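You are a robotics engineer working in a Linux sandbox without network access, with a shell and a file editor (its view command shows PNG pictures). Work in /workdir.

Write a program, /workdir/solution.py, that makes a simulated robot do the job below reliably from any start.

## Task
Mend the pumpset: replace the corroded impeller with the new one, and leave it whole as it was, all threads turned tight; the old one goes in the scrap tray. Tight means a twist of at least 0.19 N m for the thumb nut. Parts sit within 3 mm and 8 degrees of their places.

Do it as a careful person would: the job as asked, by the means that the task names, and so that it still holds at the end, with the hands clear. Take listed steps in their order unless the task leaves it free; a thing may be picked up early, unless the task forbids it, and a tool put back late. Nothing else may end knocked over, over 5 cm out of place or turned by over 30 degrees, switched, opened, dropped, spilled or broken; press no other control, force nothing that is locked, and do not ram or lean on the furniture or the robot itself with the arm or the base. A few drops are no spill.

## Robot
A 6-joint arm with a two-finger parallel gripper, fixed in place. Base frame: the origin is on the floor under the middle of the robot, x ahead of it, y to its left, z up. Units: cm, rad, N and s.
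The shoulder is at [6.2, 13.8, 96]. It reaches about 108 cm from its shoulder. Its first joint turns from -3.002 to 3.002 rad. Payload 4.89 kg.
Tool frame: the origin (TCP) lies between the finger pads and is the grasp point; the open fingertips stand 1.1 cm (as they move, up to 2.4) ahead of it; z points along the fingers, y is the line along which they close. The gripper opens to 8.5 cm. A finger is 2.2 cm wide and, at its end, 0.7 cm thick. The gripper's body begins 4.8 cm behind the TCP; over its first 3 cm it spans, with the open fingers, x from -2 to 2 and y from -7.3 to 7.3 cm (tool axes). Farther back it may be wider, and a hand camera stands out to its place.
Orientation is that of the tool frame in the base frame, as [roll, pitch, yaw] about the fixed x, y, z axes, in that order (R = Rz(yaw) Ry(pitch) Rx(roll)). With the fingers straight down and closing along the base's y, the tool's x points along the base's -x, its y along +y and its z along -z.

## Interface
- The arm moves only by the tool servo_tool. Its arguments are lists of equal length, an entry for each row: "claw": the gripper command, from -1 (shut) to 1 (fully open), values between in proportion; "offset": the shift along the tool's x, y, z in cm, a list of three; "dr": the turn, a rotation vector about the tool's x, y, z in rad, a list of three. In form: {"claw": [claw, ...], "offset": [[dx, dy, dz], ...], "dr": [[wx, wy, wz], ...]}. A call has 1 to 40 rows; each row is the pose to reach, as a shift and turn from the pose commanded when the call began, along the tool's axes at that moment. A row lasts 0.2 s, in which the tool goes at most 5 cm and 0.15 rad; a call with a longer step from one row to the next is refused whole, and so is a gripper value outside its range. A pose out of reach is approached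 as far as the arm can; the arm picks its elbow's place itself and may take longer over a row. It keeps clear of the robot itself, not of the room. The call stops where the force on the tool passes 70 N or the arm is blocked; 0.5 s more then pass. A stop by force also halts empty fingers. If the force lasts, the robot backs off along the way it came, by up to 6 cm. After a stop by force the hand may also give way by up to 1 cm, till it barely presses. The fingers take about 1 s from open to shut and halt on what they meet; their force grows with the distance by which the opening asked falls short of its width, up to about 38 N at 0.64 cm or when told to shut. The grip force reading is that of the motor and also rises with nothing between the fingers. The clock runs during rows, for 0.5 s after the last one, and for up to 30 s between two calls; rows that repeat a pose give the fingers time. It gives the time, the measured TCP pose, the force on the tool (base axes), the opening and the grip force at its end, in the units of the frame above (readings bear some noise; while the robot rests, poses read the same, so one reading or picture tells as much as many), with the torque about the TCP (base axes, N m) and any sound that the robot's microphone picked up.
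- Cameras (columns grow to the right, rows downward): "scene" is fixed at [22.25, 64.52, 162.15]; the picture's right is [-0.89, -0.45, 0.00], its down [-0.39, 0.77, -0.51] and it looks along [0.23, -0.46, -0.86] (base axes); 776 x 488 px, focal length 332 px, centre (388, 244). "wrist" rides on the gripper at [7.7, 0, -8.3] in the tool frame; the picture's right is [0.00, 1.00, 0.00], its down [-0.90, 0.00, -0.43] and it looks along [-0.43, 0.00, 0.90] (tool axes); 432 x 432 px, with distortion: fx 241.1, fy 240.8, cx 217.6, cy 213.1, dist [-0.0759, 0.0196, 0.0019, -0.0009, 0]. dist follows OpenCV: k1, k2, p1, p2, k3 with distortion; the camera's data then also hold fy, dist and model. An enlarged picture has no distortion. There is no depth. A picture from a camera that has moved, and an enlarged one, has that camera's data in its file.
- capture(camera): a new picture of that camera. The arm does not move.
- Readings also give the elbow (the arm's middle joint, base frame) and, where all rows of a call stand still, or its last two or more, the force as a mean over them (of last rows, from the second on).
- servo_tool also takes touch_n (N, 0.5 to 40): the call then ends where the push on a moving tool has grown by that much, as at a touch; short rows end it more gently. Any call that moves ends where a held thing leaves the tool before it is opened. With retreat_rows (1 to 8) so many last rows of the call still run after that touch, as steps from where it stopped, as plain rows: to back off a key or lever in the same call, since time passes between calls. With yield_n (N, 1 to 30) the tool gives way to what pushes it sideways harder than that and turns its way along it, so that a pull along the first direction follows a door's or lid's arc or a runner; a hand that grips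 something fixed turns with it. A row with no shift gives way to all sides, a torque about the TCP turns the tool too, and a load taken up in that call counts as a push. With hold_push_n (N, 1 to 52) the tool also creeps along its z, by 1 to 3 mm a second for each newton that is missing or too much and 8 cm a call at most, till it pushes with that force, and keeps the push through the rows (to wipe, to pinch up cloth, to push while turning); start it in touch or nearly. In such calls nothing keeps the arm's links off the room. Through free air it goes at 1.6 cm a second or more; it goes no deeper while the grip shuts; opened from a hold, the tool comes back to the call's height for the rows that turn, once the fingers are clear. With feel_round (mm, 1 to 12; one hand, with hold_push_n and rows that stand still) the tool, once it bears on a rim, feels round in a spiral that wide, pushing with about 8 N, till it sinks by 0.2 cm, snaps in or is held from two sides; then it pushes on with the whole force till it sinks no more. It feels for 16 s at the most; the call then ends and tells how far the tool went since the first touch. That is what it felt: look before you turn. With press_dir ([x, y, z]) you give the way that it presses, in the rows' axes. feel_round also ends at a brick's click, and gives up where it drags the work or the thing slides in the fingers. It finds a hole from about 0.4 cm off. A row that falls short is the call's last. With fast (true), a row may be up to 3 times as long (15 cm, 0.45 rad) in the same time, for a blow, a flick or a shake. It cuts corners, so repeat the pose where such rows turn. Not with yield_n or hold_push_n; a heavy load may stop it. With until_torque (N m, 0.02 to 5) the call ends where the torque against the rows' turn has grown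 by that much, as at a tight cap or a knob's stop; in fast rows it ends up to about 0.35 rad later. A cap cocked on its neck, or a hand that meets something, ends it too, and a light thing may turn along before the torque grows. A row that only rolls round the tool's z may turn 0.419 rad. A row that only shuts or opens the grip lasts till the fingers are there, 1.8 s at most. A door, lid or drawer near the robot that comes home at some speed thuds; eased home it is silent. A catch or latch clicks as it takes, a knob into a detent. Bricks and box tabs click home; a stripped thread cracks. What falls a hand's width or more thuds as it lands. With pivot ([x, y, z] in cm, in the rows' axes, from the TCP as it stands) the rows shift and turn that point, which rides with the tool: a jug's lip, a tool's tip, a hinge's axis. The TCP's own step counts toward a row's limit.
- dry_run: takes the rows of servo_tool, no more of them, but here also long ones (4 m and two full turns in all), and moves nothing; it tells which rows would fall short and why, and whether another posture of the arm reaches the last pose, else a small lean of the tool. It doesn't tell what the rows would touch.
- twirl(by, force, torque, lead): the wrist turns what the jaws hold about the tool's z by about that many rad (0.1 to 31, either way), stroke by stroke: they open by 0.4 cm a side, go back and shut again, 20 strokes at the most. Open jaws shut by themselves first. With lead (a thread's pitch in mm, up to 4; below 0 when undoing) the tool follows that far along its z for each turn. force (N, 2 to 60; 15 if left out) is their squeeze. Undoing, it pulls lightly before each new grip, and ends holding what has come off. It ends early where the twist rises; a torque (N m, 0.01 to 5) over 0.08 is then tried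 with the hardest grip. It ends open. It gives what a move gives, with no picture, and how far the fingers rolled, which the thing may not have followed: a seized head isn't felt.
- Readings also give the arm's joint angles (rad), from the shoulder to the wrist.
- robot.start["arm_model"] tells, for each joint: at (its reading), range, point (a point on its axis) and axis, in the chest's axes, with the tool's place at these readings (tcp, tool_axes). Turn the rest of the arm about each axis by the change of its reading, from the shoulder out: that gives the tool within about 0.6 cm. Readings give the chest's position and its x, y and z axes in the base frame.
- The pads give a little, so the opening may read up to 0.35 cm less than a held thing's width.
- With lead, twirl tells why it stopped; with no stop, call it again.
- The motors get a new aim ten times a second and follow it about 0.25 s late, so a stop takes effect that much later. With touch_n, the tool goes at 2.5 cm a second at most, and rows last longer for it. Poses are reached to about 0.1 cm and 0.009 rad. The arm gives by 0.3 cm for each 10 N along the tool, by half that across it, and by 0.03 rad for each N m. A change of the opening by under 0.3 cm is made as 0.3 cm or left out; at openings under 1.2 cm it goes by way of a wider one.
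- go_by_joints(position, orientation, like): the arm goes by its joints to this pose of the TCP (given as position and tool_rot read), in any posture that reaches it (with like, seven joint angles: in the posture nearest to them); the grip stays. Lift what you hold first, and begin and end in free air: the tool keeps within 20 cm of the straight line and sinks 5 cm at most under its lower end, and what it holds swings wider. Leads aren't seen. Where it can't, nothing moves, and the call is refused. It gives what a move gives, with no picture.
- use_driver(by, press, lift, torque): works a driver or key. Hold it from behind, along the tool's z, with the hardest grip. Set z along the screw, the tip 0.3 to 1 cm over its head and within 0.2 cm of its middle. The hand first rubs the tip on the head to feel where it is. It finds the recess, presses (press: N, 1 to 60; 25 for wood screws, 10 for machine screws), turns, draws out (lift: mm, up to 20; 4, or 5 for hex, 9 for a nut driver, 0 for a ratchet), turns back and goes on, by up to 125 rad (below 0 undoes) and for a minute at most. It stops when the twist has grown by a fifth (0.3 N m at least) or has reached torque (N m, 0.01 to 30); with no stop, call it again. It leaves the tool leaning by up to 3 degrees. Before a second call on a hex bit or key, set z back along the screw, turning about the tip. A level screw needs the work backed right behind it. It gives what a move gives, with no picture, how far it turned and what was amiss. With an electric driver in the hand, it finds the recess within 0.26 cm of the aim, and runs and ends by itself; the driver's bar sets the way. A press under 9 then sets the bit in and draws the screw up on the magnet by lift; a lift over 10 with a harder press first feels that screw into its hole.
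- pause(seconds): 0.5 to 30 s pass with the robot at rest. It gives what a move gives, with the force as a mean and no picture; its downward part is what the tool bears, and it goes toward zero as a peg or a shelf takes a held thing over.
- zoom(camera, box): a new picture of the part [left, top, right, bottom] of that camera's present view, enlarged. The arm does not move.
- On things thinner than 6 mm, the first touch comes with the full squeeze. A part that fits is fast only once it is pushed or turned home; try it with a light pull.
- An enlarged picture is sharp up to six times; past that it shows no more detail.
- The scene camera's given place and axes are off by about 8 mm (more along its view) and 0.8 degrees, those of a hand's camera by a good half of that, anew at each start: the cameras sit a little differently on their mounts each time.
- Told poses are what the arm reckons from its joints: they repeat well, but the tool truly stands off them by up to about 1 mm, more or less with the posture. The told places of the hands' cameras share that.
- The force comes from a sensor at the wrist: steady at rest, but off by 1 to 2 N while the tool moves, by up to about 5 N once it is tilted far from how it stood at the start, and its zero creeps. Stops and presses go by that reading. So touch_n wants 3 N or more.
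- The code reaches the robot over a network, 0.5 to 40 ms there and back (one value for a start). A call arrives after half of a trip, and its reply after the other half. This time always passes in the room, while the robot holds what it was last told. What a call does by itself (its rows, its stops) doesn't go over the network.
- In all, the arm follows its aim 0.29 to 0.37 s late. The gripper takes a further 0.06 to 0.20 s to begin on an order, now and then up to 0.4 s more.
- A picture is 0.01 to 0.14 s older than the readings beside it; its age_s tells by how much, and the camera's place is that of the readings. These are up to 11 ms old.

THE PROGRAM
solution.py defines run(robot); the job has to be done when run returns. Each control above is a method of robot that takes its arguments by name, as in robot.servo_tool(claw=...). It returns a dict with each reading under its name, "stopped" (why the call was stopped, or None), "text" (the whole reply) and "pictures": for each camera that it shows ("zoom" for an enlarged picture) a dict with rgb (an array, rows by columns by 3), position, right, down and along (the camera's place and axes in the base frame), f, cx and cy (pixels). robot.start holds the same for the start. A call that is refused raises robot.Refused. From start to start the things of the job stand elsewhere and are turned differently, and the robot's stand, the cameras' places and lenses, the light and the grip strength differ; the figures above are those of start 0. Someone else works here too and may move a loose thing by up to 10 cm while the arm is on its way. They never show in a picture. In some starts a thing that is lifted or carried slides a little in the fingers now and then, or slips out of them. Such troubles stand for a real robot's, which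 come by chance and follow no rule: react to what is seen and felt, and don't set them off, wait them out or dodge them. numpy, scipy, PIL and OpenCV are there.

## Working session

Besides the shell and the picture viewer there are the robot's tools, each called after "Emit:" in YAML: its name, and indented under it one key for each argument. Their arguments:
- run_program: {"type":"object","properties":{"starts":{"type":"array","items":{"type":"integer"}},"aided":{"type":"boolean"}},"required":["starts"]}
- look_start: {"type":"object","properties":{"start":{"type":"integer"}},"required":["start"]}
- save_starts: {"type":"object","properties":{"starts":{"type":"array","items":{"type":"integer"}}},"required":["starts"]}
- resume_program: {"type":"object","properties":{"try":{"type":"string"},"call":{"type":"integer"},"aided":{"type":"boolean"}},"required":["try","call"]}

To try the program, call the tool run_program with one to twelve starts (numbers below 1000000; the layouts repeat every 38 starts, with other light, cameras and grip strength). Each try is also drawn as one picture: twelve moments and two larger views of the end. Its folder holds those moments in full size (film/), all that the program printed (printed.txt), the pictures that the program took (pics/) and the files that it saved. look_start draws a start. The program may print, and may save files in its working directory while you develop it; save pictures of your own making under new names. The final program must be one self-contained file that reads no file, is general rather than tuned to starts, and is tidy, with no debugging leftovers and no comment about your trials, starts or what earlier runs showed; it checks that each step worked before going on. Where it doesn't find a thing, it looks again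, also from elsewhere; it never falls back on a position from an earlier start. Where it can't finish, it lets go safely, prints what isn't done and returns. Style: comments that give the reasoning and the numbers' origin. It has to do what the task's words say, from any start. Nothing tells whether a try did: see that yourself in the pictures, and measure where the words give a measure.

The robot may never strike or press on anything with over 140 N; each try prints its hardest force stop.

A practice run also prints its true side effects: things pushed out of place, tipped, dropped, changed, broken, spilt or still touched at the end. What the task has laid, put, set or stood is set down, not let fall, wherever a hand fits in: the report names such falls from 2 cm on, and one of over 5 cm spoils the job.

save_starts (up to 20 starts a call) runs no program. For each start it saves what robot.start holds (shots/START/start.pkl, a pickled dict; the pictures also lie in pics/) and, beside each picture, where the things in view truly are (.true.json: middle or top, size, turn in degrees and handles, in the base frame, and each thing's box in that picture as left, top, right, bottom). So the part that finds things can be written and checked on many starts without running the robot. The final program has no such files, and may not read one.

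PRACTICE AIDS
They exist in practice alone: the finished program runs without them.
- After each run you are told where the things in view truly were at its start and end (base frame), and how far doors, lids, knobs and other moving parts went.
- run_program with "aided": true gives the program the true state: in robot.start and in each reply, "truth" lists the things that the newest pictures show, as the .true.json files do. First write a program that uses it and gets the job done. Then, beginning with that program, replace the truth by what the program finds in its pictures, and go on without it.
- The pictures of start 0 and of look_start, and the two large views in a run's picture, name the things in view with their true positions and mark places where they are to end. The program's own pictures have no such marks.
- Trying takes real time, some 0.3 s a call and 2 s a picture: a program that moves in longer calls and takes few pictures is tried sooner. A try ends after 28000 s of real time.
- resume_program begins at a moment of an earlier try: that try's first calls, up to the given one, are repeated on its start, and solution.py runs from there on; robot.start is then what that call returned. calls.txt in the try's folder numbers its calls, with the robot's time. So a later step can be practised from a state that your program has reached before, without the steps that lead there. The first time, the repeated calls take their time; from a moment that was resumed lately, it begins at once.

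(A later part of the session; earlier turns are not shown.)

```bash
cd /workdir && sed -n 1,420p dev/core.py
```

```text
"""Mend the pumpset: swap its corroded impeller for the new one.

The pump stands upright on a bench. Three thumb nuts hold its cover down on three studs, and under
the cover the impeller is a push fit on a square shaft. The program

  1. finds the pump, calibrates the hand camera on it and finds the new impeller and free bench,
  2. undoes the nuts, lifts the cover and parks them on the bench,
  3. pulls the old impeller and sets it down in the scrap tray,
  4. presses the new one home, puts the cover back, runs the nuts on and tightens them.

Things are found roughly by colour and then exactly by fitting their outlines to the picture, also
while they are in the fingers. A step that fails is tried again from a fresh look.
Units: cm, rad, N and N m.
"""
import copy
from collections import namedtuple

import cv2
import numpy as np
from scipy.spatial.transform import Rotation

UP = np.array([0.0, 0.0, 1.0])
FLAT = np.array([1.0, 1.0, 0.0])


class Mishap(Exception):
    """A step went wrong in a way that a new try may mend."""


# ---------------------------------------------------------------------------------------- geometry

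def turn(rotvec):
    return Rotation.from_rotvec(rotvec).as_matrix()


def unit(v):
    return v / np.linalg.norm(v, axis=-1, keepdims=True)


def apart(a, b):
    """Level distance between points."""
    return np.linalg.norm((a - b) * FLAT, axis=-1)


def wrap(angle):
    return (angle + np.pi) % (2 * np.pi) - np.pi


def ramp(value, low, high):
    return np.clip((value - low) / (high - low), 0, 1)


def tipping(a, b):
    """The smallest turn, as a rotation vector, that takes direction a to direction b."""
    axis = np.cross(a, b)
    sine = np.linalg.norm(axis)
    return axis / max(sine, 1e-9) * np.arctan2(sine, a @ b)


def circle(radius, z=0.0, count=24, phase=0.0):
    a = phase + np.arange(count) * 2 * np.pi / count
    return np.c_[radius * np.cos(a), radius * np.sin(a), np.full(count, z)]


def disc(radius, z=0.0):
    return np.vstack([circle(radius * share, z, count) for share, count in ((0.3, 4), (0.6, 8), (0.85, 14))])


def grid(half, step):
    line = np.arange(-round(half / step), round(half / step) + 1) * step
    x, y = np.meshgrid(line, line)
    return np.c_[x.ravel(), y.ravel(), np.zeros(x.size)]


class Pose:
    """A place p and axes R. Calling it takes points from its own frame to the outer one."""

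    def __init__(self, p, R=np.eye(3)):
        self.p, self.R = np.array(p, float), np.array(R, float)

    def __call__(self, points):
        return points @ self.R.T + self.p

    def __matmul__(self, other):
        return Pose(self(other.p), self.R @ other.R)

    def inv(self):
        return Pose(-self.R.T @ self.p, self.R.T)

    def moved(self, shift=(0, 0, 0), rotvec=(0, 0, 0)):
        return Pose(self.p + shift, turn(rotvec) @ self.R)

    def spun(self, angle):
        """Turned about its own z."""
        return Pose(self.p, self.R @ turn(UP * angle))

    def ahead(self, distance):
        """Shifted along its own z."""
        return Pose(self(UP * distance), self.R)

    def at(self, z):
        return Pose(self.p * FLAT + UP * z, self.R)

    def level(self):
        """Stood upright by the smallest turn."""
        return self.moved(rotvec=tipping(self.R[:, 2], UP))

    @property
    def lean(self):
        """The angle between its z and the plumb line, whichever way up."""
        return np.arccos(min(1.0, abs(self.R[2, 2])))


# A solid is a row (x, y, radius, foot, top, half length, half width): an upright cylinder or box.

def cylinder(radius, foot, top, at=(0, 0)):
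    return [at[0], at[1], radius, foot, top, 0, 0]


def box(half_x, half_y, foot, top, at=(0, 0)):
    return [at[0], at[1], 0, foot, top, half_x, half_y]


def hull(solids, margin=0.0):
    """Points that span the solids, with a margin round their sides."""
    out = circle(1, phase=0.01)
    return np.vstack([out * (radius + margin) + np.sign(out) * [half_x, half_y, 0] + [x, y, z]
                      for x, y, radius, foot, top, half_x, half_y in solids for z in (foot, top)])


def gaps(points, solids):
    """The distance from each point to the nearest of the solids."""
    beyond = np.maximum(np.abs(points[:, None, :2] - solids[:, :2]) - solids[:, 5:], 0)
    out = np.linalg.norm(beyond, axis=2) - solids[:, 2]
    over = np.maximum(points[:, 2:] - solids[:, 4], solids[:, 3] - points[:, 2:])
    return np.where((out > 0) & (over > 0), np.hypot(out, over), np.maximum(out, over)).min(1)


# ---------------------------------------------------------------------------------------- the hand

SPARE = 0.9   # the fingers open this much wider than a part: round a nut on its stud they still pass the boss
STEEP = 1.15  # the most that the hand can tilt with its fingertips on the bench and its body over it

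# A way to stand the hand: its pose, the fingers' opening, the part's width and pose in it, and how awkward it is.
Way = namedtuple("Way", "tool opening width pose cost")


def tip_length(opening):
    """How far the fingertips stand ahead of the TCP: they swing on an arc, from 1.1 open to 2.4 shut."""
    return np.sqrt(5.7 ** 2 - (opening / 2 - 0.6) ** 2) - 3.29


def tip_corners(opening):
    """The fingertips' outer corners, from the point midway between them."""
    return np.array([(x, y * (opening / 2 + 0.72), 0) for x in (-1.1, 1.1) for y in (-1, 1)])


def hand_balls(opening):
    """Balls (x, y, z, radius) in the tool's frame that hold the fingers, the gripper, its camera and its back box."""
    y, tip = opening / 2, tip_length(opening)
    finger = [(x, y + 0.38, tip - back, 0.42) for x in (-0.7, 0, 0.7) for back in (0.42, 1.2)]
    finger += [(0, y + 0.7, tip - 3, 1.3), (0, y + 1.0, tip - 5.2, 1.7), (0, 4.35 + 0.22 * y, -6.8, 2.3)]
    body = [(0, 0, -8, 3.5), (0, 0, -11.5, 3.9), (4.5, 0, -11, 2.5), (8.5, 0, -10, 3.5), (-4.6, 0, -10, 3.0)]
    return np.vstack([finger, np.multiply(finger, [1, -1, 1, 1]), body,
                      np.c_[tip_corners(opening) + UP * tip, np.zeros(4)]])


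def stand_off(tool):
    """The pose from which the hand goes in along its fingers; a tilted hand needs a longer way."""
    return tool.ahead(-4 - 6 * tool.lean)


# ---------------------------------------------------------------------------------------- the things
# Sizes are measured from enlarged pictures. A part's frame is the middle of its foot; the pump's is the
# middle of the flange that the cover lies on, with x toward the stud over the terminal box.

STUDS = circle(4.7, 0, 3)
PLATE_TOP, BOSS_TOP = 0.7, 2.35  # of the cover
STUD_TOP = 1.9                   # over the flange
FLANGE = 16.2                    # over the bench
PITCH = 0.1                      # of the studs' right-hand thread
THREAD = 0.62                    # a nut rises this far before it is off: 6.2 turns
SHAFT_TOP = 2.0                  # over the impeller's seat; the fit is tight over the last 1.3
TRAY = np.array([7.0, 5.5, 0.0])  # half its outer length and width
TRAY_FLOOR, TRAY_RIM = 0.4, 2.5
TALL = 27.0                      # the tallest thing on the bench is a standing leaflet

# Motor, casing (its top a little low, as the fingers reach into its mouth), terminal box, ports and studs.
PUMP = np.array([cylinder(5.0, -FLANGE, -2.2), cylinder(5.8, -2.4, -0.2), box(1.4, 2.5, -11, -5.4, (5.7, 0)),
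                 box(1.8, 3.4, -2.5, 0, (-6.7, 0)), *[cylinder(0.3, 0, STUD_TOP, stud) for stud in STUDS]])
# The base plate and its four bolts.
BASE = np.array([box(7, 7, -FLANGE, 0.6 - FLANGE),
                 *[cylinder(0.6, -FLANGE, 1.0 - FLANGE, bolt) for bolt in circle(8.2, 0, 4, np.pi / 4)]])
# Floor and walls, from the floor's top.
TRAY_SOLIDS = np.array([box(*TRAY[:2], -TRAY_FLOOR, -0.1),
                        *[box(0.3, TRAY[1], 0, TRAY_RIM - TRAY_FLOOR, (s * (TRAY[0] - 0.3), 0)) for s in (1, -1)],
                        *[box(TRAY[0], 0.3, 0, TRAY_RIM - TRAY_FLOOR, (0, s * (TRAY[1] - 0.3))) for s in (1, -1)]])

SURE = 0.72  # the share of an outline on edges: a true fit has 0.8 to 1, a false one about half of that

# An edge shows: always, where its wall faces the camera, where it doesn't, or where the sight grazes it.
ALWAYS, NEAR, FAR, GRAZED = 0, 1, -1, 2


def ring(radius, z, count, side=ALWAYS, at=(0, 0, 0), phase=0.0):
    """Points of a round edge, as rows of place, outward direction and side."""
    out = circle(1, 0, count, phase)
    return np.c_[out * radius + UP * z + at, out, np.full(count, side)]


def flanks(radius, foot, top):
    return np.vstack([ring(radius, z, 72, GRAZED) for z in np.linspace(foot + 0.2, top - 0.2, 5)])


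def square(width, z):
    return np.array([[*((out / 2 + np.cross(UP, out) * share) * width + UP * z), *out, ALWAYS]
                     for out in circle(1, 0, 4) for share in np.linspace(-0.4, 0.4, 12)])


class Shape:
    """The edges of a thing as seen from above and from beneath, and the cylinders that can hide them."""

    def __init__(self, solids, above, beneath=None):
        self.solids, self.above, self.beneath = np.array(solids, float), np.vstack(above), np.vstack(beneath or above)

    def plus(self, other, places):
        return Shape(np.vstack([self.solids] + [other.solids + [x, y, 0, z, z, 0, 0] for x, y, z in places]),
                     [self.above] + [other.above + [x, y, z, 0, 0, 0, 0] for x, y, z in places])

    def outline(self, view, pose):
        """The edge points that the camera sees, their pixels, and the edge's normal in the picture."""
        eye = pose.inv()(view.camera().p)
        edges = self.above if eye[2] > 0 else self.beneath
        facing = np.sum(unit((eye - edges[:, :3]) * FLAT) * edges[:, 3:6], 1)
        edges = edges[np.where(edges[:, 6] == GRAZED, np.abs(facing) < np.pi / 72, edges[:, 6] * facing >= 0)]
        for x, y, radius, foot, top, _, _ in self.solids:
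            # Within the cylinder's height, how near to its axis does the line of sight pass?
            sight = eye - edges[:, :3]
            low, high = np.sort(np.clip(([[foot], [top]] - edges[:, 2]) / sight[:, 2], 0, 1), 0)
            axis, flat = [x, y] - edges[:, :2], sight[:, :2]
            nearest = np.clip(np.sum(axis * flat, 1) / (np.sum(flat * flat, 1) + 1e-9), low, high)
            miss = np.linalg.norm(axis - nearest[:, None] * flat, axis=1)
            edges = edges[(high - low < 1e-3) | (miss > radius - 0.05)]
        points, tangent = edges[:, :3], np.where(edges[:, 6:] == GRAZED, UP, np.cross(UP, edges[:, 3:6]))
        px = view.project(pose(points))
        along = unit(view.project(pose(points + 0.01 * tangent)) - px)
        return points, px, along[:, ::-1] * [1, -1]


class Part:
    """A loose part, and where it is believed to be. Each kind tells:

    shape  its edges
    core   points inside it that show its colour from every side
    body   its solids
    holds  where the fingers can take it, the proper knob first: (height, width, lowest the fingertips may go)
    pull   the most force that lifting it may take
    folds  it looks and fits the same after 1 / folds of a turn
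    seeds  how many tries within that turn a fit needs to lock onto its holes or vanes
    sure   how well it has to fit where it might be any other thing"""
    sure = SURE

    def __init__(self, name, colour):
        self.name, self.colour = name, colour
        self.hull, self.radius, self.width = hull(self.body), self.body[:, 2].max(), self.holds[0][1]
        self.pose = self.seat = None
        self.grip = self.bite = None  # while it is held: its pose in the tool's frame, and its width there

    def stands(self, pose):
        """The poses in which the part lies just as in this one, least turned from its present one first."""
        poses = [pose.spun(2 * np.pi * k / self.folds) for k in range(self.folds)]
        return poses if self.pose is None else sorted(poses, key=lambda p: -p.R[:, 0] @ self.pose.R[:, 0])

    def resting(self, R, point):
        """The pose with axes R in which it touches the level of point, its middle right over that."""
        return Pose(point * FLAT - MIDDLE @ R.T * FLAT + UP * (point[2] - np.min(self.hull @ R[2])), R)

    def bottom(self):
        return self.pose(self.hull)[:, 2].min()

    def way(self, tips, opening, width, pose, cost):
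        """The grasp with the fingertips at tips. It costs the more, the less it lets the hand stand the part up."""
        axis = tips.R.T @ pose.R[:, 2]
        skew = np.arccos(np.clip(-axis[2], -1, 1))
        # To stand it up, the hand tilts by the skew; not far, if the camera then hangs under it.
        left = max(0.0, skew - (1.1 if axis[0] > -0.3 else 0.65))
        return Way(tips.ahead(-tip_length(width)), opening, width, pose,
                   cost + 6 * left + tips.lean + 2 * min(skew, 0.5))

    def grasps(self):
        """Yields the ways to grip the part as it lies: across a hold, the fingers at any angle to its axis."""
        axis, floor = self.pose.R[:, 2], self.bottom()
        level = unit(np.cross(UP if self.pose.lean > 0.01 else np.array([1.0, 0, 0]), axis))
        for y in [turn(axis * spin) @ level for spin in np.arange(24) * np.pi / 12]:
            plumb = unit(y * y[2] - UP)
            for z in [turn(y * lean) @ plumb for lean in np.arange(-7, 8) * 0.15] + [-axis]:
                for rank, (height, width, shoulder) in enumerate(self.holds):
                    if -z[2] < np.cos(STEEP) or (shoulder and -z @ axis < 0.55):
                        continue
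                    # The pads take the hold as deep as they can without their corners meeting anything.
                    hold, ends = self.pose(UP * height), tip_corners(width + SPARE)
                    tips = Pose(hold + 1.25 * z, np.c_[np.cross(y, z), y, z])
                    if shoulder:
                        tips = tips.moved(axis * max(0.0, shoulder - np.min((tips(ends) - self.pose.p) @ axis)))
                    tips = tips.moved(UP * max(0.0, floor + 0.2 - tips(ends)[:, 2].min()))
                    aside, off, ahead = tips.inv()(hold)
                    if abs(aside) < 0.9 and abs(off) < 0.2 and ahead < -0.1:
                        yield self.way(tips, width + SPARE, width, self.pose, 1.5 * rank + ahead)

    def releases(self, tool, point):
        """Yields the ways to set the held part down at point, the more upright the better."""
        tilt = tipping(-UP, self.grip.R[:, 2])
        skew = np.linalg.norm(tilt)
        for lean in [min(skew, STEEP), *np.arange(0, min(skew, STEEP) - 0.1, 0.15)]:
            up = turn(tilt * lean / max(skew, 1e-9)) @ -UP
            R = turn(tipping(tool.R @ up, UP)) @ tool.R
            for heading in np.arange(24) * np.pi / 12:
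                pose = self.resting(turn(UP * heading) @ R @ self.grip.R, point)
                yield Way(pose @ self.grip.inv(), self.bite + SPARE, self.bite, pose, 6 * (skew - lean))


MIDDLE = 1.2 * UP  # all three kinds are 2.4 high


class Nut(Part):
    """A black twelve-sided knob on a brass collar."""
    shape = Shape([cylinder(1.26, 1.2, 2.4), cylinder(0.75, 0, 1.2)],
                  [ring(1.27, 2.4, 36), ring(1.26, 1.2, 36), ring(0.3, 2.4, 20), ring(0.75, 0, 24), ring(0.3, 0, 20),
                   flanks(1.26, 1.2, 2.4), flanks(0.75, 0, 1.2)])
    core, body = circle(1.0, 1.8), shape.solids
    holds, pull, folds, seeds = [(1.8, 2.5, None)], 10, 12, 1
    sure = 0.85  # so small and plain an outline also fits the motor's ribs fairly well

    def grasps(self):
        """Where it lies hemmed in, any pinch will do to carry it into the open; it is 2.4 to 3.2 across."""
        yield from super().grasps()
        for y in circle(1):
            for z in [turn(y * lean) @ -UP for lean in np.arange(-7, 8) * 0.15]:
                tips = Pose(self.pose(MIDDLE) + 0.6 * z, np.c_[np.cross(y, z), y, z])
                tips = tips.moved(UP * max(0.0, self.bottom() + 0.2 - tips(tip_corners(0))[:, 2].min()))
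                yield self.way(tips, 3.2 + SPARE, 2.4, self.pose, 3.0)


class Cover(Part):
    """A plate with three holes and a boss, which is hollow from beneath."""
    bare = Shape([cylinder(5.7, 0, 0.57), cylinder(1.67, 1.0, 2.2)],
                 [ring(5.79, 0.57, 96, FAR), ring(1.5, BOSS_TOP, 32), ring(1.67, 1.0, 32, NEAR)])
    shape = Shape(bare.solids,
                  [bare.above, ring(5.68, PLATE_TOP, 96, NEAR), *[ring(0.34, PLATE_TOP, 24, at=s) for s in STUDS]],
                  [ring(5.79, 0, 96), ring(1.25, 0, 32), *[ring(0.34, 0, 24, at=s) for s in STUDS]])
    core, body = circle(2.3, 0.35), np.array([cylinder(5.8, 0, PLATE_TOP), cylinder(1.67, 0, BOSS_TOP)])
    holds, pull, folds, seeds = [(1.7, 3.3, 1.05)], 25, 3, 24

    def grasps(self):
        """With its boss underneath it can only be pinched by the rim, and then swings into line with the pads."""
        yield from super().grasps()
        for out in circle(1) @ self.pose.R.T:
            rim, along = self.pose(UP * PLATE_TOP / 2) + out * self.radius, np.cross(self.pose.R[:, 2], out)
            for slant in np.arange(-4, 5) * 0.17:
                z = turn(along * slant) @ -out
                if -z[2] > np.cos(STEEP):
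                    middle = rim - out * 0.65 / np.cos(slant)  # of the 1.3 that the pads take
                    pinched = Pose(middle).moved(rotvec=along * slant) @ self.pose.moved(-middle)
                    opening = PLATE_TOP / np.cos(slant) + 1.3 * abs(np.tan(slant)) + 0.5
                    for x in (along, -along):
                        tips = Pose(middle + 0.65 * z, np.c_[x, np.cross(z, x), z])
                        yield self.way(tips, max(opening, PLATE_TOP + SPARE), PLATE_TOP, pinched, 2 * abs(slant))


class Impeller(Part):
    """A disc with 36 vanes, a hub and a square bore."""
    shape = Shape([cylinder(2.3, 0, 0.8), cylinder(1.1, 1.0, 2.3)],
                  [square(0.86, 2.4), ring(1.0, 2.4, 32), ring(1.1, 1.0, 32, NEAR), ring(1.25, 0.8, 32, NEAR),
                   ring(2.35, 0.8, 36, phase=np.pi / 36), ring(2.95, 0.8, 36)],
                  [square(0.86, 0), ring(2.35, 0, 36, phase=np.pi / 36), ring(2.95, 0, 36)])
    core, body = circle(1.8, 0.4), np.array([cylinder(2.95, 0, 0.8), cylinder(1.1, 0, 2.4)])
    holds, pull, folds, seeds = [(1.7, 2.2, 1.05), (0.4, 5.9, None)], 40, 4, 18


CLOSED_PUMP = Cover.bare.plus(Nut.shape, STUDS + UP * PLATE_TOP)
# Every way that a round part can lie, about 15 degrees apart.
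ATTITUDES = [turn(UP * heading) @ turn([0, tilt, 0]) for tilt in np.linspace(0, np.pi, 13)
             for heading in np.linspace(0, 2 * np.pi, max(1, round(20 * np.sin(tilt))), endpoint=False)]


# ---------------------------------------------------------------------------------------- seeing

class View:
    """A picture with its camera.

    mount is the camera's offset from its told pose: shift, then turn. wood is the bench's colour, which is
    the reference for the light; an enlarged picture has to be told it."""

    def __init__(self, picture, mount, wood=None):
        self.told = Pose(picture["position"], np.c_[picture["right"], picture["down"], picture["along"]])
        self.focal = np.array([picture["f"], picture.get("fy", picture["f"])])
        self.centre = np.array([picture["cx"], picture["cy"]])
        self.dist = np.array(picture.get("dist", np.zeros(5)))
        self.mount = mount
        # In logarithms, edges and hues are the same in light and in shade; 12 keeps the grain of blacks down.
        self.log = np.log(cv2.GaussianBlur(picture["rgb"].astype(np.float32), (0, 0), 0.8) + 12)
        self.seen = np.zeros(self.log.shape[:2], np.uint8)
        self.seen[2:-2, 2:-2] = 1
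        r, g, b = np.moveaxis(self.log, 2, 0)
        warm, yellow = r - b, 2 * g - r - b
        plain = (warm > 0.2) & (warm < 0.9) & (r - g < 0.42) & (g > 4.1)
        self.wood = wood or [np.median(c[plain] if plain.any() else c) for c in (warm, yellow, g)]
        warmer, yellower, lighter = warm - self.wood[0], yellow - self.wood[1], g - self.wood[2]
        like_wood = (np.abs(warmer) < 0.33) & (np.abs(yellower) < 0.16) & (lighter > -0.8)
        # Brass turns white where it mirrors a lamp. The black is glossy too: grey there, and brown by the bench.
        glare = ramp(g - min(self.wood[2] + 0.45, 5.55), -0.12, 0) * ramp(-warmer, 0.1, 0.25)
        grey = ramp(-lighter, -0.15, 0.1) * ramp(-np.abs(warmer + 0.55), -0.4, -0.22)
        dark = ramp(self.wood[2] - self.log.max(2), 0.5, 0.75) * ramp(warm, -0.3, -0.1)
        # How well, from 0 to 1, each pixel matches a colour.
        self.colours = {"blue": ramp(-warm, 0.15, 0.45),
                        "red": ramp(-yellower, 0.35, 0.55) * ramp(r - g, 0.2, 0.35),
                        "green": ramp(g - r, 0.1, 0.25) * ramp(g - b, 0.0, 0.1),
                        "brass": np.maximum(ramp(yellower, 0.06, 0.22), glare) * ramp(warm, -0.12, 0.0),
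                        "black": np.maximum(grey, dark),
                        "wood": cv2.medianBlur(like_wood.astype(np.uint8), 5)}  # without the planks' seams
```

```bash
cd /workdir && sed -n 420,900p dev/core.py
```

```text
                        "wood": cv2.medianBlur(like_wood.astype(np.uint8), 5)}  # without the planks' seams

    def camera(self, mount=None):
        mount = self.mount if mount is None else mount
        return self.told @ Pose(mount[:3], turn(mount[3:]))

    def project(self, points, mount=None):
        q = self.camera(mount).inv()(points)
        xy = q[..., :2] / np.maximum(q[..., 2:], 0.01)
        if self.dist.any():
            k1, k2, p1, p2, k3 = self.dist
            x, y = np.clip(xy[..., 0], -3, 3), np.clip(xy[..., 1], -3, 3)
            r2 = np.minimum(x * x + y * y, 2.5)  # the lens model holds only as far as the picture's corners
            k = 1 + r2 * (k1 + r2 * (k2 + r2 * k3))
            xy = np.stack([x * k + 2 * p1 * x * y + p2 * (r2 + 2 * x * x),
                           y * k + 2 * p2 * x * y + p1 * (r2 + 2 * y * y)], -1)
        return xy * self.focal + self.centre

    def scale(self, points):
        """Pixels per cm at these points."""
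        return self.focal[0] / np.maximum(self.camera().inv()(points)[..., 2], 1.0)

    @staticmethod
    def read(image, px):
        col = np.clip(px[..., 0] + 0.5, 0, image.shape[1] - 1).astype(int)
        row = np.clip(px[..., 1] + 0.5, 0, image.shape[0] - 1).astype(int)
        return image[row, col]

    def paint(self, image, points, value):
        if np.all(self.camera().inv()(points)[:, 2] > 1):
            cv2.fillConvexPoly(image, cv2.convexHull(self.project(points).round().astype(np.int32)), value)

    def without(self, hulls):
        """The same view with these things, given by their corners, left out."""
        view = copy.copy(self)
        view.seen = self.seen.copy()
        for points in hulls:
            view.paint(view.seen, points, 0)
        return view

    def hide_hand(self, tool, opening):
        """Leaves out the pixels that show the gripper's pads, links and palm."""
        y, tip = opening / 2 - 0.03, tip_length(opening) + 0.05
        pad = [(x, y + out, z) for x in (-1.15, 1.15) for out in (0, 0.9) for z in (tip, tip - 4)]
        link = [(x, y + out, z) for x in (-1.9, 1.9)
                for out, z in ((0.6, tip - 2.4), (1.6, tip - 2.4), (0.2, -6), (5.5, -6))]
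        palm = [(x, out, -5.0) for x in (-4, 2) for out in (0, 6)]
        for points in (pad, link, palm):
            for side in (1, -1):
                self.paint(self.seen, tool(np.array(points) * [1, side, 1]), 0)

    def share(self, colour, points):
        """How much of a set of points shows a colour. Some may be hidden, but not most."""
        px = self.project(points)
        seen = self.read(self.seen, px)
        matches = np.sum(self.read(self.colours[colour], px) * seen, -1)
        return matches / np.maximum(seen.sum(-1), 0.7 * seen.shape[-1])

    def spots(self, template, places, yaws=(0.0,), least=0.3, count=4):
        """The best few distinct poses for a template of (points, colour, weight), with their scores."""
        places = places[self.read(self.seen, self.project(places)) > 0]
        scores = np.array([sum(weight * self.share(colour, places[:, None] + points @ turn(UP * yaw).T)
                               for points, colour, weight in template) for yaw in yaws])
        found, size = [], np.linalg.norm(template[0][0][:, :2], axis=1).max()
        while len(found) < count and scores.size and scores.max() > least:
            k, i = np.unravel_index(scores.argmax(), scores.shape)
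            # The scores have a flat top, so take its middle.
            top = (scores[k] > scores[k, i] - 0.03) & (apart(places, places[i]) < size)
            found.append((scores[k, i], Pose(places[top].mean(0)).spun(yaws[k])))
            scores[:, apart(places, places[i]) < 1.5 * size] = 0
        return found

    def room(self, points, known):
        """How far each point is at least from anything but the known things, judged by the bench behind it.

        It is negative where no bench shows."""
        bare = self.colours["wood"].copy()
        for corners in known:
            self.paint(bare, corners, 1)
        bare &= self.seen
        depth = cv2.distanceTransform(bare, cv2.DIST_L2, 5) - cv2.distanceTransform(1 - bare, cv2.DIST_L2, 5)
        px = self.project(points)
        return np.where(self.read(self.seen, px), self.read(depth, px) / self.scale(points), -99)

    def edges(self, px, normal, reach):
        """Along each normal, the distance in pixels to the likeliest edge, its strength, and if it is in sight."""
        steps = np.arange(-np.ceil(2 * reach) - 2, np.ceil(2 * reach) + 3) / 2
        line = px[:, None] + steps[:, None] * normal[:, None]
        along = normal[:, None, ::-1] * [1, -1]
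        profile = np.mean([cv2.remap(self.log, (line + s * along).astype(np.float32), None, cv2.INTER_LINEAR)
                           for s in (-1.5, 0, 1.5)], 0)
        slope = np.linalg.norm(profile[:, 2:] - profile[:, :-2], axis=2)
        before, here, after, steps = slope[:, :-2], slope[:, 1:-1], slope[:, 2:], steps[2:-2]
        merit = np.sqrt(here) * (here >= before) * (here > after) * np.exp(-(steps / reach) ** 2)
        best = np.arange(len(px)), merit.argmax(1)
        vertex = (before - after)[best] / np.minimum((before - 2 * here + after)[best], -1e-6) / 4
        return (steps[best[1]] + np.clip(vertex, -0.25, 0.25), here[best] * (merit[best] > 0),
                self.read(self.seen, line).all(1))


def fit(shape, pose, views, spread, mount_spread=(0,) * 6, reach=0.3):
    """Fits a shape's outline to the views by robust least squares, seeking edges from reach down to 0.06 cm.

    spread tells how far the pose may be off (x, y, z and turns about them; 0 is fixed), and mount_spread
    the same for the views' common mount, which is then corrected in place.
    Returns the support, which is the share of the outline that lies on an edge, and the pose."""
    sigma = np.r_[spread, mount_spread].astype(float)
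    free, x, mount = np.flatnonzero(sigma), np.zeros(12), views[0].mount.copy()
    for reach in np.geomspace(reach, 0.06, 3 + int(8 * reach)):
        now, rows = pose.moved(x[:3], x[3:6]), []
        for view in views:
            points, px, normal = shape.outline(view, now)
            scale = view.scale(now.p)
            miss, strength, seen = view.edges(px, normal, max(2.0, reach * scale))
            slopes = [np.sum((view.project(pose.moved(y[:3], y[3:6])(points), mount + y[6:]) - px) * normal, 1) / 1e-4
                      for y in x + 1e-4 * np.eye(12)[free]]
            rows.append(np.c_[ramp(strength, 0.025, 0.07), miss / scale, np.transpose(slopes) / scale][seen])
        rows = np.vstack(rows)
        if len(rows) < 30:
            return 0.0, now
        weight, miss, J, step = rows[:, 0], rows[:, 1], rows[:, 2:], np.zeros(len(free))
        for _ in range(6):
            w = weight / (1 + (2.5 * (miss - J @ step) / reach) ** 2) / 0.1 ** 2  # neighbours err alike: 0.1 cm each
            step = np.linalg.solve(J.T * w @ J + np.diag(sigma[free] ** -2.0),
                                   J.T @ (w * miss) - x[free] / sigma[free] ** 2)
        x[free] += step
        views[0].mount[:] = mount + x[6:]
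    return float(np.mean(weight * (np.abs(miss - J @ step) < 0.045))), pose.moved(x[:3], x[3:6])


def best_fit(shape, poses, view, spread):
    return max((fit(shape, pose, [view], spread) for pose in poses), key=lambda result: result[0])


def edge_on(part, view, pose):
    """A flat part seen from its side is a line, and would fit any straight edge."""
    return part.radius > 2 and abs(pose.R[:, 2] @ unit(view.camera().p - pose.p)) < 0.25


def rough_poses(part, view, point, reach):
    """Slides a part's outline, in every attitude, over the picture round a point of the surface under it.

    Returns the poses in which the most of it lies on edges that run its way and its core shows its colour."""
    shrink = min(1.0, 8 / view.scale(point))  # 8 pixels a cm: an attitude's step moves the outline by one or two
    log, colour, seen = (cv2.resize(image.astype(np.float32), None, fx=shrink, fy=shrink, interpolation=cv2.INTER_AREA)
                         for image in (view.log, view.colours[part.colour], view.seen))
    dx, dy = (cv2.Sobel(log, cv2.CV_32F, *order) / 4 for order in ((1, 0), (0, 1)))
    slope = np.sqrt(np.sum(dx * dx + dy * dy, 2)) + 1e-6
    layers = [ramp(slope, 0.03, 0.25) * (np.linalg.norm(dx * c + dy * s, axis=2) / slope) ** 4
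              for c, s, _ in circle(1, 0, 16)[:8]]
    layers = [cv2.GaussianBlur(cv2.dilate(layer, np.ones((3, 3))), (0, 0), 0.7) for layer in layers] + [colour]
    n = int(reach * shrink * view.scale(point))
    layers = np.pad(np.array(layers, np.float32) * (seen > 0.99), ((0, 0), (n, n), (n, n)))
    shifted = np.lib.stride_tricks.sliding_window_view(layers, (2 * n + 1, 2 * n + 1), (1, 2))

    def mean(layer, px):
        col, row = np.clip(px * shrink, 0, np.array(seen.shape[::-1]) - 1).astype(int).T
        return shifted[layer, row, col].mean(0)

    found, eye = [], view.camera()
    for R in ATTITUDES:
        pose = part.resting(R, point)
        if edge_on(part, view, pose):
            continue
        _, px, normal = part.shape.outline(view, pose)
        way = np.round(np.arctan2(normal[:, 1], normal[:, 0]) * 8 / np.pi).astype(int) % 8
        scores = mean(way, px) + 0.3 * mean(8, view.project(pose(part.core)))
        shift = (np.array(np.unravel_index(scores.argmax(), scores.shape))[::-1] - n) / shrink
        # Swung about the camera, the part looks the same; then it goes along the sight back onto the surface.
        old = pose(MIDDLE) - eye.p
        new = eye.R @ np.append((view.project(pose(MIDDLE)) + shift - view.centre) / view.focal, 1)
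        R = turn(tipping(old, new)) @ R
        middle = eye.p + new / new[2] * (part.resting(R, point)(MIDDLE)[2] - eye.p[2])
        found.append((scores.max(), Pose(middle - R @ MIDDLE, R)))
    return [pose for _, pose in sorted(found, key=lambda result: -result[0])[:12]]


def recognise(part, view, guesses):
    """The pose near one of the guesses that fits the part best, or None if none fits it in outline and colour."""
    spread = [0.5, 0.5, 1.0, 0.12, 0.12, 0.12]
    fits = sorted((fit(part.shape, guess, [view], spread) for guess in guesses), key=lambda result: -result[0])
    spins = 2 * np.pi * np.arange(part.seeds) / part.seeds / part.folds
    support, pose = best_fit(part.shape, [pose.spun(spin) for _, pose in fits[:2] for spin in spins], view, spread)
    if support < part.sure or view.share(part.colour, pose(part.core)) < 0.25 or edge_on(part, view, pose):
        return None
    if pose.R[2, 2] > np.cos(0.07):  # as near upright as a fit can tell
        pose = fit(part.shape, pose.level(), [view], [0.5, 0.5, 1.0, 0, 0, 0.1], reach=0.12)[1]
    return part.stands(pose)[0]


# ---------------------------------------------------------------------------------------- the arm

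# The first and the last joint, how much farther out and in the tool could go, and the corners of the wrist.
Posture = namedtuple("Posture", "swing roll outward inward corners")


class Arm:
    """Moves in the base frame, and raises Mishap when a move is blocked or the load is lost."""

    def __init__(self, robot):
        self.robot, self.state = robot, robot.start
        self.shoulder = np.add(robot.start["chest position"], robot.start["arm_model"]["point"][0])
        self.aim, self.claw, self.held = self.pose, 1.0, None

    @property
    def pose(self):
        return Pose(self.state["position"], Rotation.from_euler("xyz", self.state["tool_rot"]).as_matrix())

    @property
    def opening(self):
        return self.state["gripper_width"]

    def posture(self, tool):
        """How the arm stands with the tool at this pose.

        By the arm model the wrist runs 24.2 back from the TCP, 10 inward and 12.8 to the right to the
        forearm's end; the upper arm is 42.5 long and the forearm 39.2. The robot's mast lets the upper arm
        lean back by 10 degrees, and with the wrist under 29 from its axis the arm meets itself."""
        corner = tool.p - 24.2 * tool.R[:, 2]
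        dx, dy, _ = corner - self.shoulder
        swing = np.arctan2(dy, dx) - np.arcsin(min(1.0, 12.8 / np.hypot(dx, dy)))
        front, left, _ = turn(UP * swing).T
        inward = unit(np.cross(left, tool.R[:, 2]))
        end = corner + 10 * inward - 12.8 * left
        roll = np.arctan2(-tool.R[:, 1] @ inward, tool.R[:, 0] @ inward)
        elbow = self.shoulder + 42.5 * unit(UP - 0.18 * front)  # as far back as it may be
        return Posture(swing, roll, 81.7 - np.linalg.norm(end - self.shoulder),
                       min(np.hypot(dx, dy) - 29, np.linalg.norm(end - elbow) - 39.2),
                       np.array([corner, corner + 10 * inward, end]))

    def reaches(self, tool):
        """The last joint ends at 2.97; fingers that point back or far to the right would meet the forearm."""
        posture = self.posture(tool)
        front, left, _ = tool.R[:, 2] @ turn(UP * posture.swing)
        return min(posture.outward, posture.inward) > 0.3 and abs(posture.roll) < 2.85 and front > -0.6 and left > -0.85

    def balls(self, tool, opening):
        """Balls (x, y, z, radius) that hold the hand, and the wrist and forearm, which are tubes of radius 4.8."""
        corners = np.vstack([tool(-15 * UP), self.posture(tool).corners])
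        corners = np.vstack([corners, corners[-1] + 15 * unit(self.shoulder - corners[-1])])
        tubes, hand = np.linspace(corners[:-1], corners[1:], 3, endpoint=False).reshape(-1, 3), hand_balls(opening)
        return np.vstack([np.c_[tool(hand[:, :3]), hand[:, 3]], np.c_[tubes, np.full(len(tubes), 4.8)]])

    def down(self, p, roll=0.0):
        """The tool straight down at p with the last joint at roll; at 0 the camera is on the robot's side."""
        tool = Pose(p, np.diag([-1.0, 1.0, -1.0]))
        return tool.spun(roll - self.posture(tool).roll)

    def raised(self, tool, z):
        """The pose lifted to z at least, and moved toward the robot or away from it as far as that height asks."""
        tool, step = tool.at(max(z, tool.p[2])), 0.2 * unit((tool.p - self.shoulder) * FLAT)
        while self.posture(tool).outward < 0.3 and apart(tool.p, self.shoulder) > 40:
            tool = tool.moved(-step)
        while self.posture(tool).inward < 0.3:
            tool = tool.moved(step)
        return tool

    def send(self, offsets, turns, **stop):
        """One servo call; tells whether it ended early at the touch or twist that was asked for."""
        self.state = self.robot.servo_tool(claw=[self.claw] * len(offsets), offset=np.array(offsets).tolist(),
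                                           dr=np.array(turns).tolist(), **stop)
        stopped, short, part = self.state["stopped"], "out of reach" in self.state["text"], self.held
        self.aim = self.pose if stopped or short else self.aim @ Pose(offsets[-1], turn(turns[-1]))
        if part:
            part.pose = self.pose @ part.grip
            if self.opening < max(0.4 * part.bite, part.bite - 1.2):
                self.held = None
                raise Mishap(f"the {part.name} slipped out of the fingers")
        if short or (stopped and not stop):
            raise Mishap(f"the arm didn't get there: {stopped or 'out of reach'}")
        return bool(stopped)

    def move(self, goal, step=3.5, touch=None):
        """Goes straight to goal at step cm a row, or till the force has grown by touch; tells if it has."""
        start = self.aim
        lean = tipping(start.R[:, 2], goal.R[:, 2])
        rest = (turn(lean) @ start.R).T @ goal.R
        twist = np.arctan2(rest[1, 0], rest[0, 0])
        # Of the two ways round, take the one on which the last joint stays within its range.
        old, new = self.posture(start), self.posture(goal)
        twist += 2 * np.pi * round((new.roll - old.roll - wrap(new.swing - old.swing) - twist) / (2 * np.pi))
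        angle = np.linalg.norm(lean) + abs(twist)
        rows = int(max(np.linalg.norm(goal.p - start.p) / step, angle / 0.14)) + 1
        shares = np.r_[np.arange(1, rows + 1) / rows, 1, 1]  # the arm lags by two rows
        path = [start.moved((goal.p - start.p) * s, lean * s).spun(twist * s) for s in shares]
        size = 40 if angle < 3 else 20  # a rotation vector tells no more than half a turn
        for first in range(0, len(path), size):
            steps = [self.aim.inv() @ pose for pose in path[first:first + size]]
            if self.send([s.p for s in steps], [Rotation.from_matrix(s.R).as_rotvec() for s in steps],
                         **({"touch_n": touch} if touch else {})):
                return True
        return False

    def settle(self, goal):
        """Goes to goal in free air and takes out what error the readings still show."""
        self.move(goal)
        self.aim = self.pose
        if np.linalg.norm(self.aim.p - goal.p) > 0.03:
            self.move(goal)

    def open(self, width):
        self.held, self.claw = None, width / 4.25 - 1
        self.send([np.zeros(3)] * 2, [np.zeros(3)] * 2)

    def shut(self):
        self.open(0.0)

    def hold(self, part, width):
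        """Notes that the part, as it is believed to lie, is now in the fingers."""
        self.held, part.grip, part.bite = part, self.pose.inv() @ part.pose, width

    def stroke(self, width, roll, feed=0.0, rate=0.41, torque=None):
        """Sets the fingers, then rolls the last joint to roll while going feed along the tool.

        Tells whether the twist grew by torque on the way. Rows that only roll may turn 0.419 rad."""
        self.claw = width / 4.25 - 1
        angle = roll - self.posture(self.aim).roll
        rows = int(abs(angle) / rate) + 1
        shares = np.arange(rows + 1) / rows
        return self.send(np.outer(shares, UP * feed), np.outer(shares, UP * angle),
                         **({"until_torque": torque} if torque else {}))


# ---------------------------------------------------------------------------------------- the job

SWING = 2.7                               # a stroke rolls the last joint from this much on one side to the other
STROKE = 2 * SWING * PITCH / (2 * np.pi)  # and moves a nut this far along its thread
TIGHT = 0.33                              # N m: well over the 0.19 asked, and half of what makes the fingers slip
TRIES = 7


class Job:
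    def __init__(self, robot):
        self.robot, self.arm = robot, Arm(robot)
        self.mount = np.zeros(6)
        self.first_tool, self.first_view = self.arm.pose, View(robot.start["pictures"]["wrist"], self.mount)
        self.wood = None
        self.bench = 74.0  # a usual bench height, for the first search; touching the pump gives the true one
        self.pump = self.tray = None
        self.overviews = []
        self.nuts = [Nut("thumb nut", "black") for _ in STUDS]
        self.cover = Cover("cover", "blue")
        self.old, self.new = Impeller("corroded impeller", "green"), Impeller("new impeller", "brass")
        self.parts = self.nuts + [self.cover, self.old, self.new]
        self.retry, self.failed = 0, []  # the tries of the present step, and the hand's poses that came to nothing

    # ------------------------------------------------------------------ getting about

    def things(self, but=None):
        """The pose and the solids of all that is known to stand on the bench."""
        things = [(self.pump, PUMP), (self.pump, BASE), (self.tray, TRAY_SOLIDS)]
        things += [(part.pose, part.body) for part in self.parts if part not in (but, self.arm.held)]
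        return [(pose, solids) for pose, solids in things if pose]

    def gaps(self, points, but=None):
        """How far the points are from the bench and the known things."""
        return np.min([gaps(pose.inv()(points), solids) for pose, solids in self.things(but)]
                      + [points[:, 2] - self.bench], 0)

    def room(self, points, views):
        """How far the points are from things that aren't known, by the view that shows each best."""
        known = [pose(hull(solids, 0.6)) for pose, solids in self.things()]
        return np.max([view.room(points, known) for view in views], 0)

    def transit(self, goal):
        """The least TCP height at which the fingers and their load pass over everything on the way to goal."""
        aim, part = self.arm.aim, self.arm.held
        lean = max(aim.lean, goal.lean)
        hang = (part.grip(part.hull)[:, 2].max() if part else 2.4) + 8 * lean  # a tilted hand dips its camera
        swath = np.linspace(aim.p, goal.p, 10)[:, None] * FLAT + circle(2 + (part.radius if part else 3), self.bench, 6)
        # Anything 7 across that isn't known is taken to be tall.
        if lean < 0.2 and self.overviews and self.room(swath, self.overviews).min() > -3.5:
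            top = max(pose(hull(solids))[:, 2].max() for pose, solids in self.things())
        else:
            top = self.bench + TALL
        return top + 1.6 + hang  # a part can slide by 1.3 and still be held

    def travel(self, goal):
        """Up, across and down; by touch down to the bench, and where the hand may come near the wall."""
        height = self.transit(goal)
        for pose in (self.arm.raised(self.arm.aim, height), self.arm.raised(goal, height), goal):
            step = self.arm.aim.inv() @ pose
            if np.linalg.norm(step.p) < 0.05 and np.trace(step.R) > 2.9999:
                continue
            wary = False
            if self.pump:  # the wall is 14 or more behind the pump, and not quite square to it
                balls = self.arm.balls(pose, self.arm.opening)
                x, y, _ = self.pump.inv()(balls[:, :3]).T
                wary = pose.p[2] < self.pump.p[2] or np.any(balls[:, 3] - x + 0.25 * np.abs(y) > 14)
            if self.arm.move(pose, touch=12 if wary else None):
                raise Mishap("the hand met something on its way")

    def go_over(self, goal):
        """Goes to a pose just over the pump's parts; straight, if the hand is over that one already."""
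        if apart(self.arm.aim.p, goal.p) < 1 and self.arm.aim.lean < 0.1:
            self.arm.move(goal)
        else:
            self.travel(goal)

    def hover(self, point, height, roll=0.0):
        """Brings the camera over a point, but not up to the wall; the TCP is height over the bench."""
        if self.pump:
            point = point + self.pump.R[:, 0] * max(0.0, -9 - self.pump.inv()(point)[0])
        self.travel(self.arm.down(self.arm.raised(self.arm.down(point * FLAT), self.bench + height).p, roll))

    def clearance(self, path, opening, part):
        """The least gap that hand and wrist keep to the bench and the known things on their way down to the path."""
        top = self.arm.raised(path[0], self.bench + TALL).p
        path = [path[0].moved((top - path[0].p) * share) for share in (0.7, 0.4, 0.2)] + path
        balls = np.vstack([self.arm.balls(pose, opening) for pose in path])
        return np.min(self.gaps(balls[:, :3], part) - balls[:, 3])

    def choose(self, part, ways, views):
        """The easiest of the ways that keep the hand clear, and how near it comes to things that aren't known."""
        ways = [way for way in ways if self.arm.reaches(way.tool) and self.arm.reaches(stand_off(way.tool))]
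        best, least = None, np.inf
        if ways:
            balls = np.array([self.arm.balls(way.tool, way.opening) for way in ways])
            crowding = np.clip(1 + balls[..., 3] - self.room(balls[..., :3], views), 0, 5)
            # Well before the pump, what isn't bench is the floor beyond its edge, or something low.
            front, _, level = np.moveaxis(self.pump.inv()(balls[..., :3]), 2, 0)
            doubts = np.sum(crowding * (level < np.where(front > 12, 6 - FLANGE, -1)), 1)
            costs = 0.15 * doubts + [way.cost + 0.2 * abs(self.arm.posture(way.tool).roll) for way in ways]
            for tool in self.failed:  # whatever was in its way is likely still there
                costs += [4 * np.exp(-np.sum((way.tool.R - tool.R) ** 2) - apart(way.tool.p, tool.p) / 5)
                          for way in ways]
            for i in np.argsort(costs):
                if costs[i] > least:
                    break
                tool = ways[i].tool
                gap = self.clearance([stand_off(tool), tool.ahead(-2), tool], ways[i].opening, part)
                if gap > 0.05 and costs[i] + max(0.0, 0.5 - gap) < least:
                    best, least = i, costs[i] + max(0.0, 0.5 - gap)
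        if best is None:
            raise Mishap(f"the hand has no room or reach for the {part.name}")
        return ways[best], doubts[best]

    # ------------------------------------------------------------------ looking

    def look(self, at=None, radius=0.0):
        """A picture from the hand camera: whole, or enlarged round a point."""
        if at is None:
            view = View(self.robot.capture(camera="wrist")["pictures"]["wrist"], self.mount)
            self.wood = view.wood
        else:
            # The camera rides on the tool, so the first picture's camera tells where the point shows now.
            point, size = (self.first_tool @ self.arm.pose.inv())(at), len(self.first_view.seen)
            half = np.clip(radius * self.first_view.scale(point), size / 12, size / 2)
            middle = np.clip(self.first_view.project(point), half, size - half)
            box = np.r_[middle - half, middle + half].round().astype(int).tolist()
            view = View(self.robot.zoom(camera="wrist", box=box)["pictures"]["zoom"], self.mount, self.wood)
        view.hide_hand(self.arm.pose, self.arm.opening)
        return view

    def overview(self, point, height, roll=0.0):
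        """A whole picture from over a point, without what the hand holds."""
        self.hover(point, height, roll)
        part = self.arm.held
        return self.look().without([part.pose(hull(part.body, 0.5))] if part else [])

    def look_around(self, near=None):
        """Yields whole pictures: from over a likely place, then from all round the pump and along the bench."""
        if near:
            yield self.overview(near.p, 31)
        for x, y, height, roll in ((14, -16, 40, 0), (14, 16, 40, 0), (0, -18, 34, 1.6), (0, 18, 34, -1.6),
                                   (0, 0, 40, 2.7), (30, 0, 40, 0), (14, -36, 40, 0), (14, 36, 40, 0),
                                   (10, -58, 40, 0), (10, 58, 40, 0)):
            yield self.overview(self.pump(np.array([x, y, 0])), height, roll)

    def twins(self, part):
        """The corners of the other parts of its kind, which it mustn't be taken for."""
        return [other.pose(other.hull) for other in self.parts
                if type(other) is type(part) and other is not part and other.pose]

    def believe(self, part, view, guesses):
        """Takes a part to lie as it is recognised, unless that is inside something else; tells whether it does."""
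        pose = recognise(part, view, guesses)
        if not pose or self.gaps(pose(MIDDLE[None]), part)[0] < -0.4:
            return False
        # A single picture tells distance least well, so what seems sunk into the bench comes up along the sight.
        sight = view.camera().p - pose.p
```

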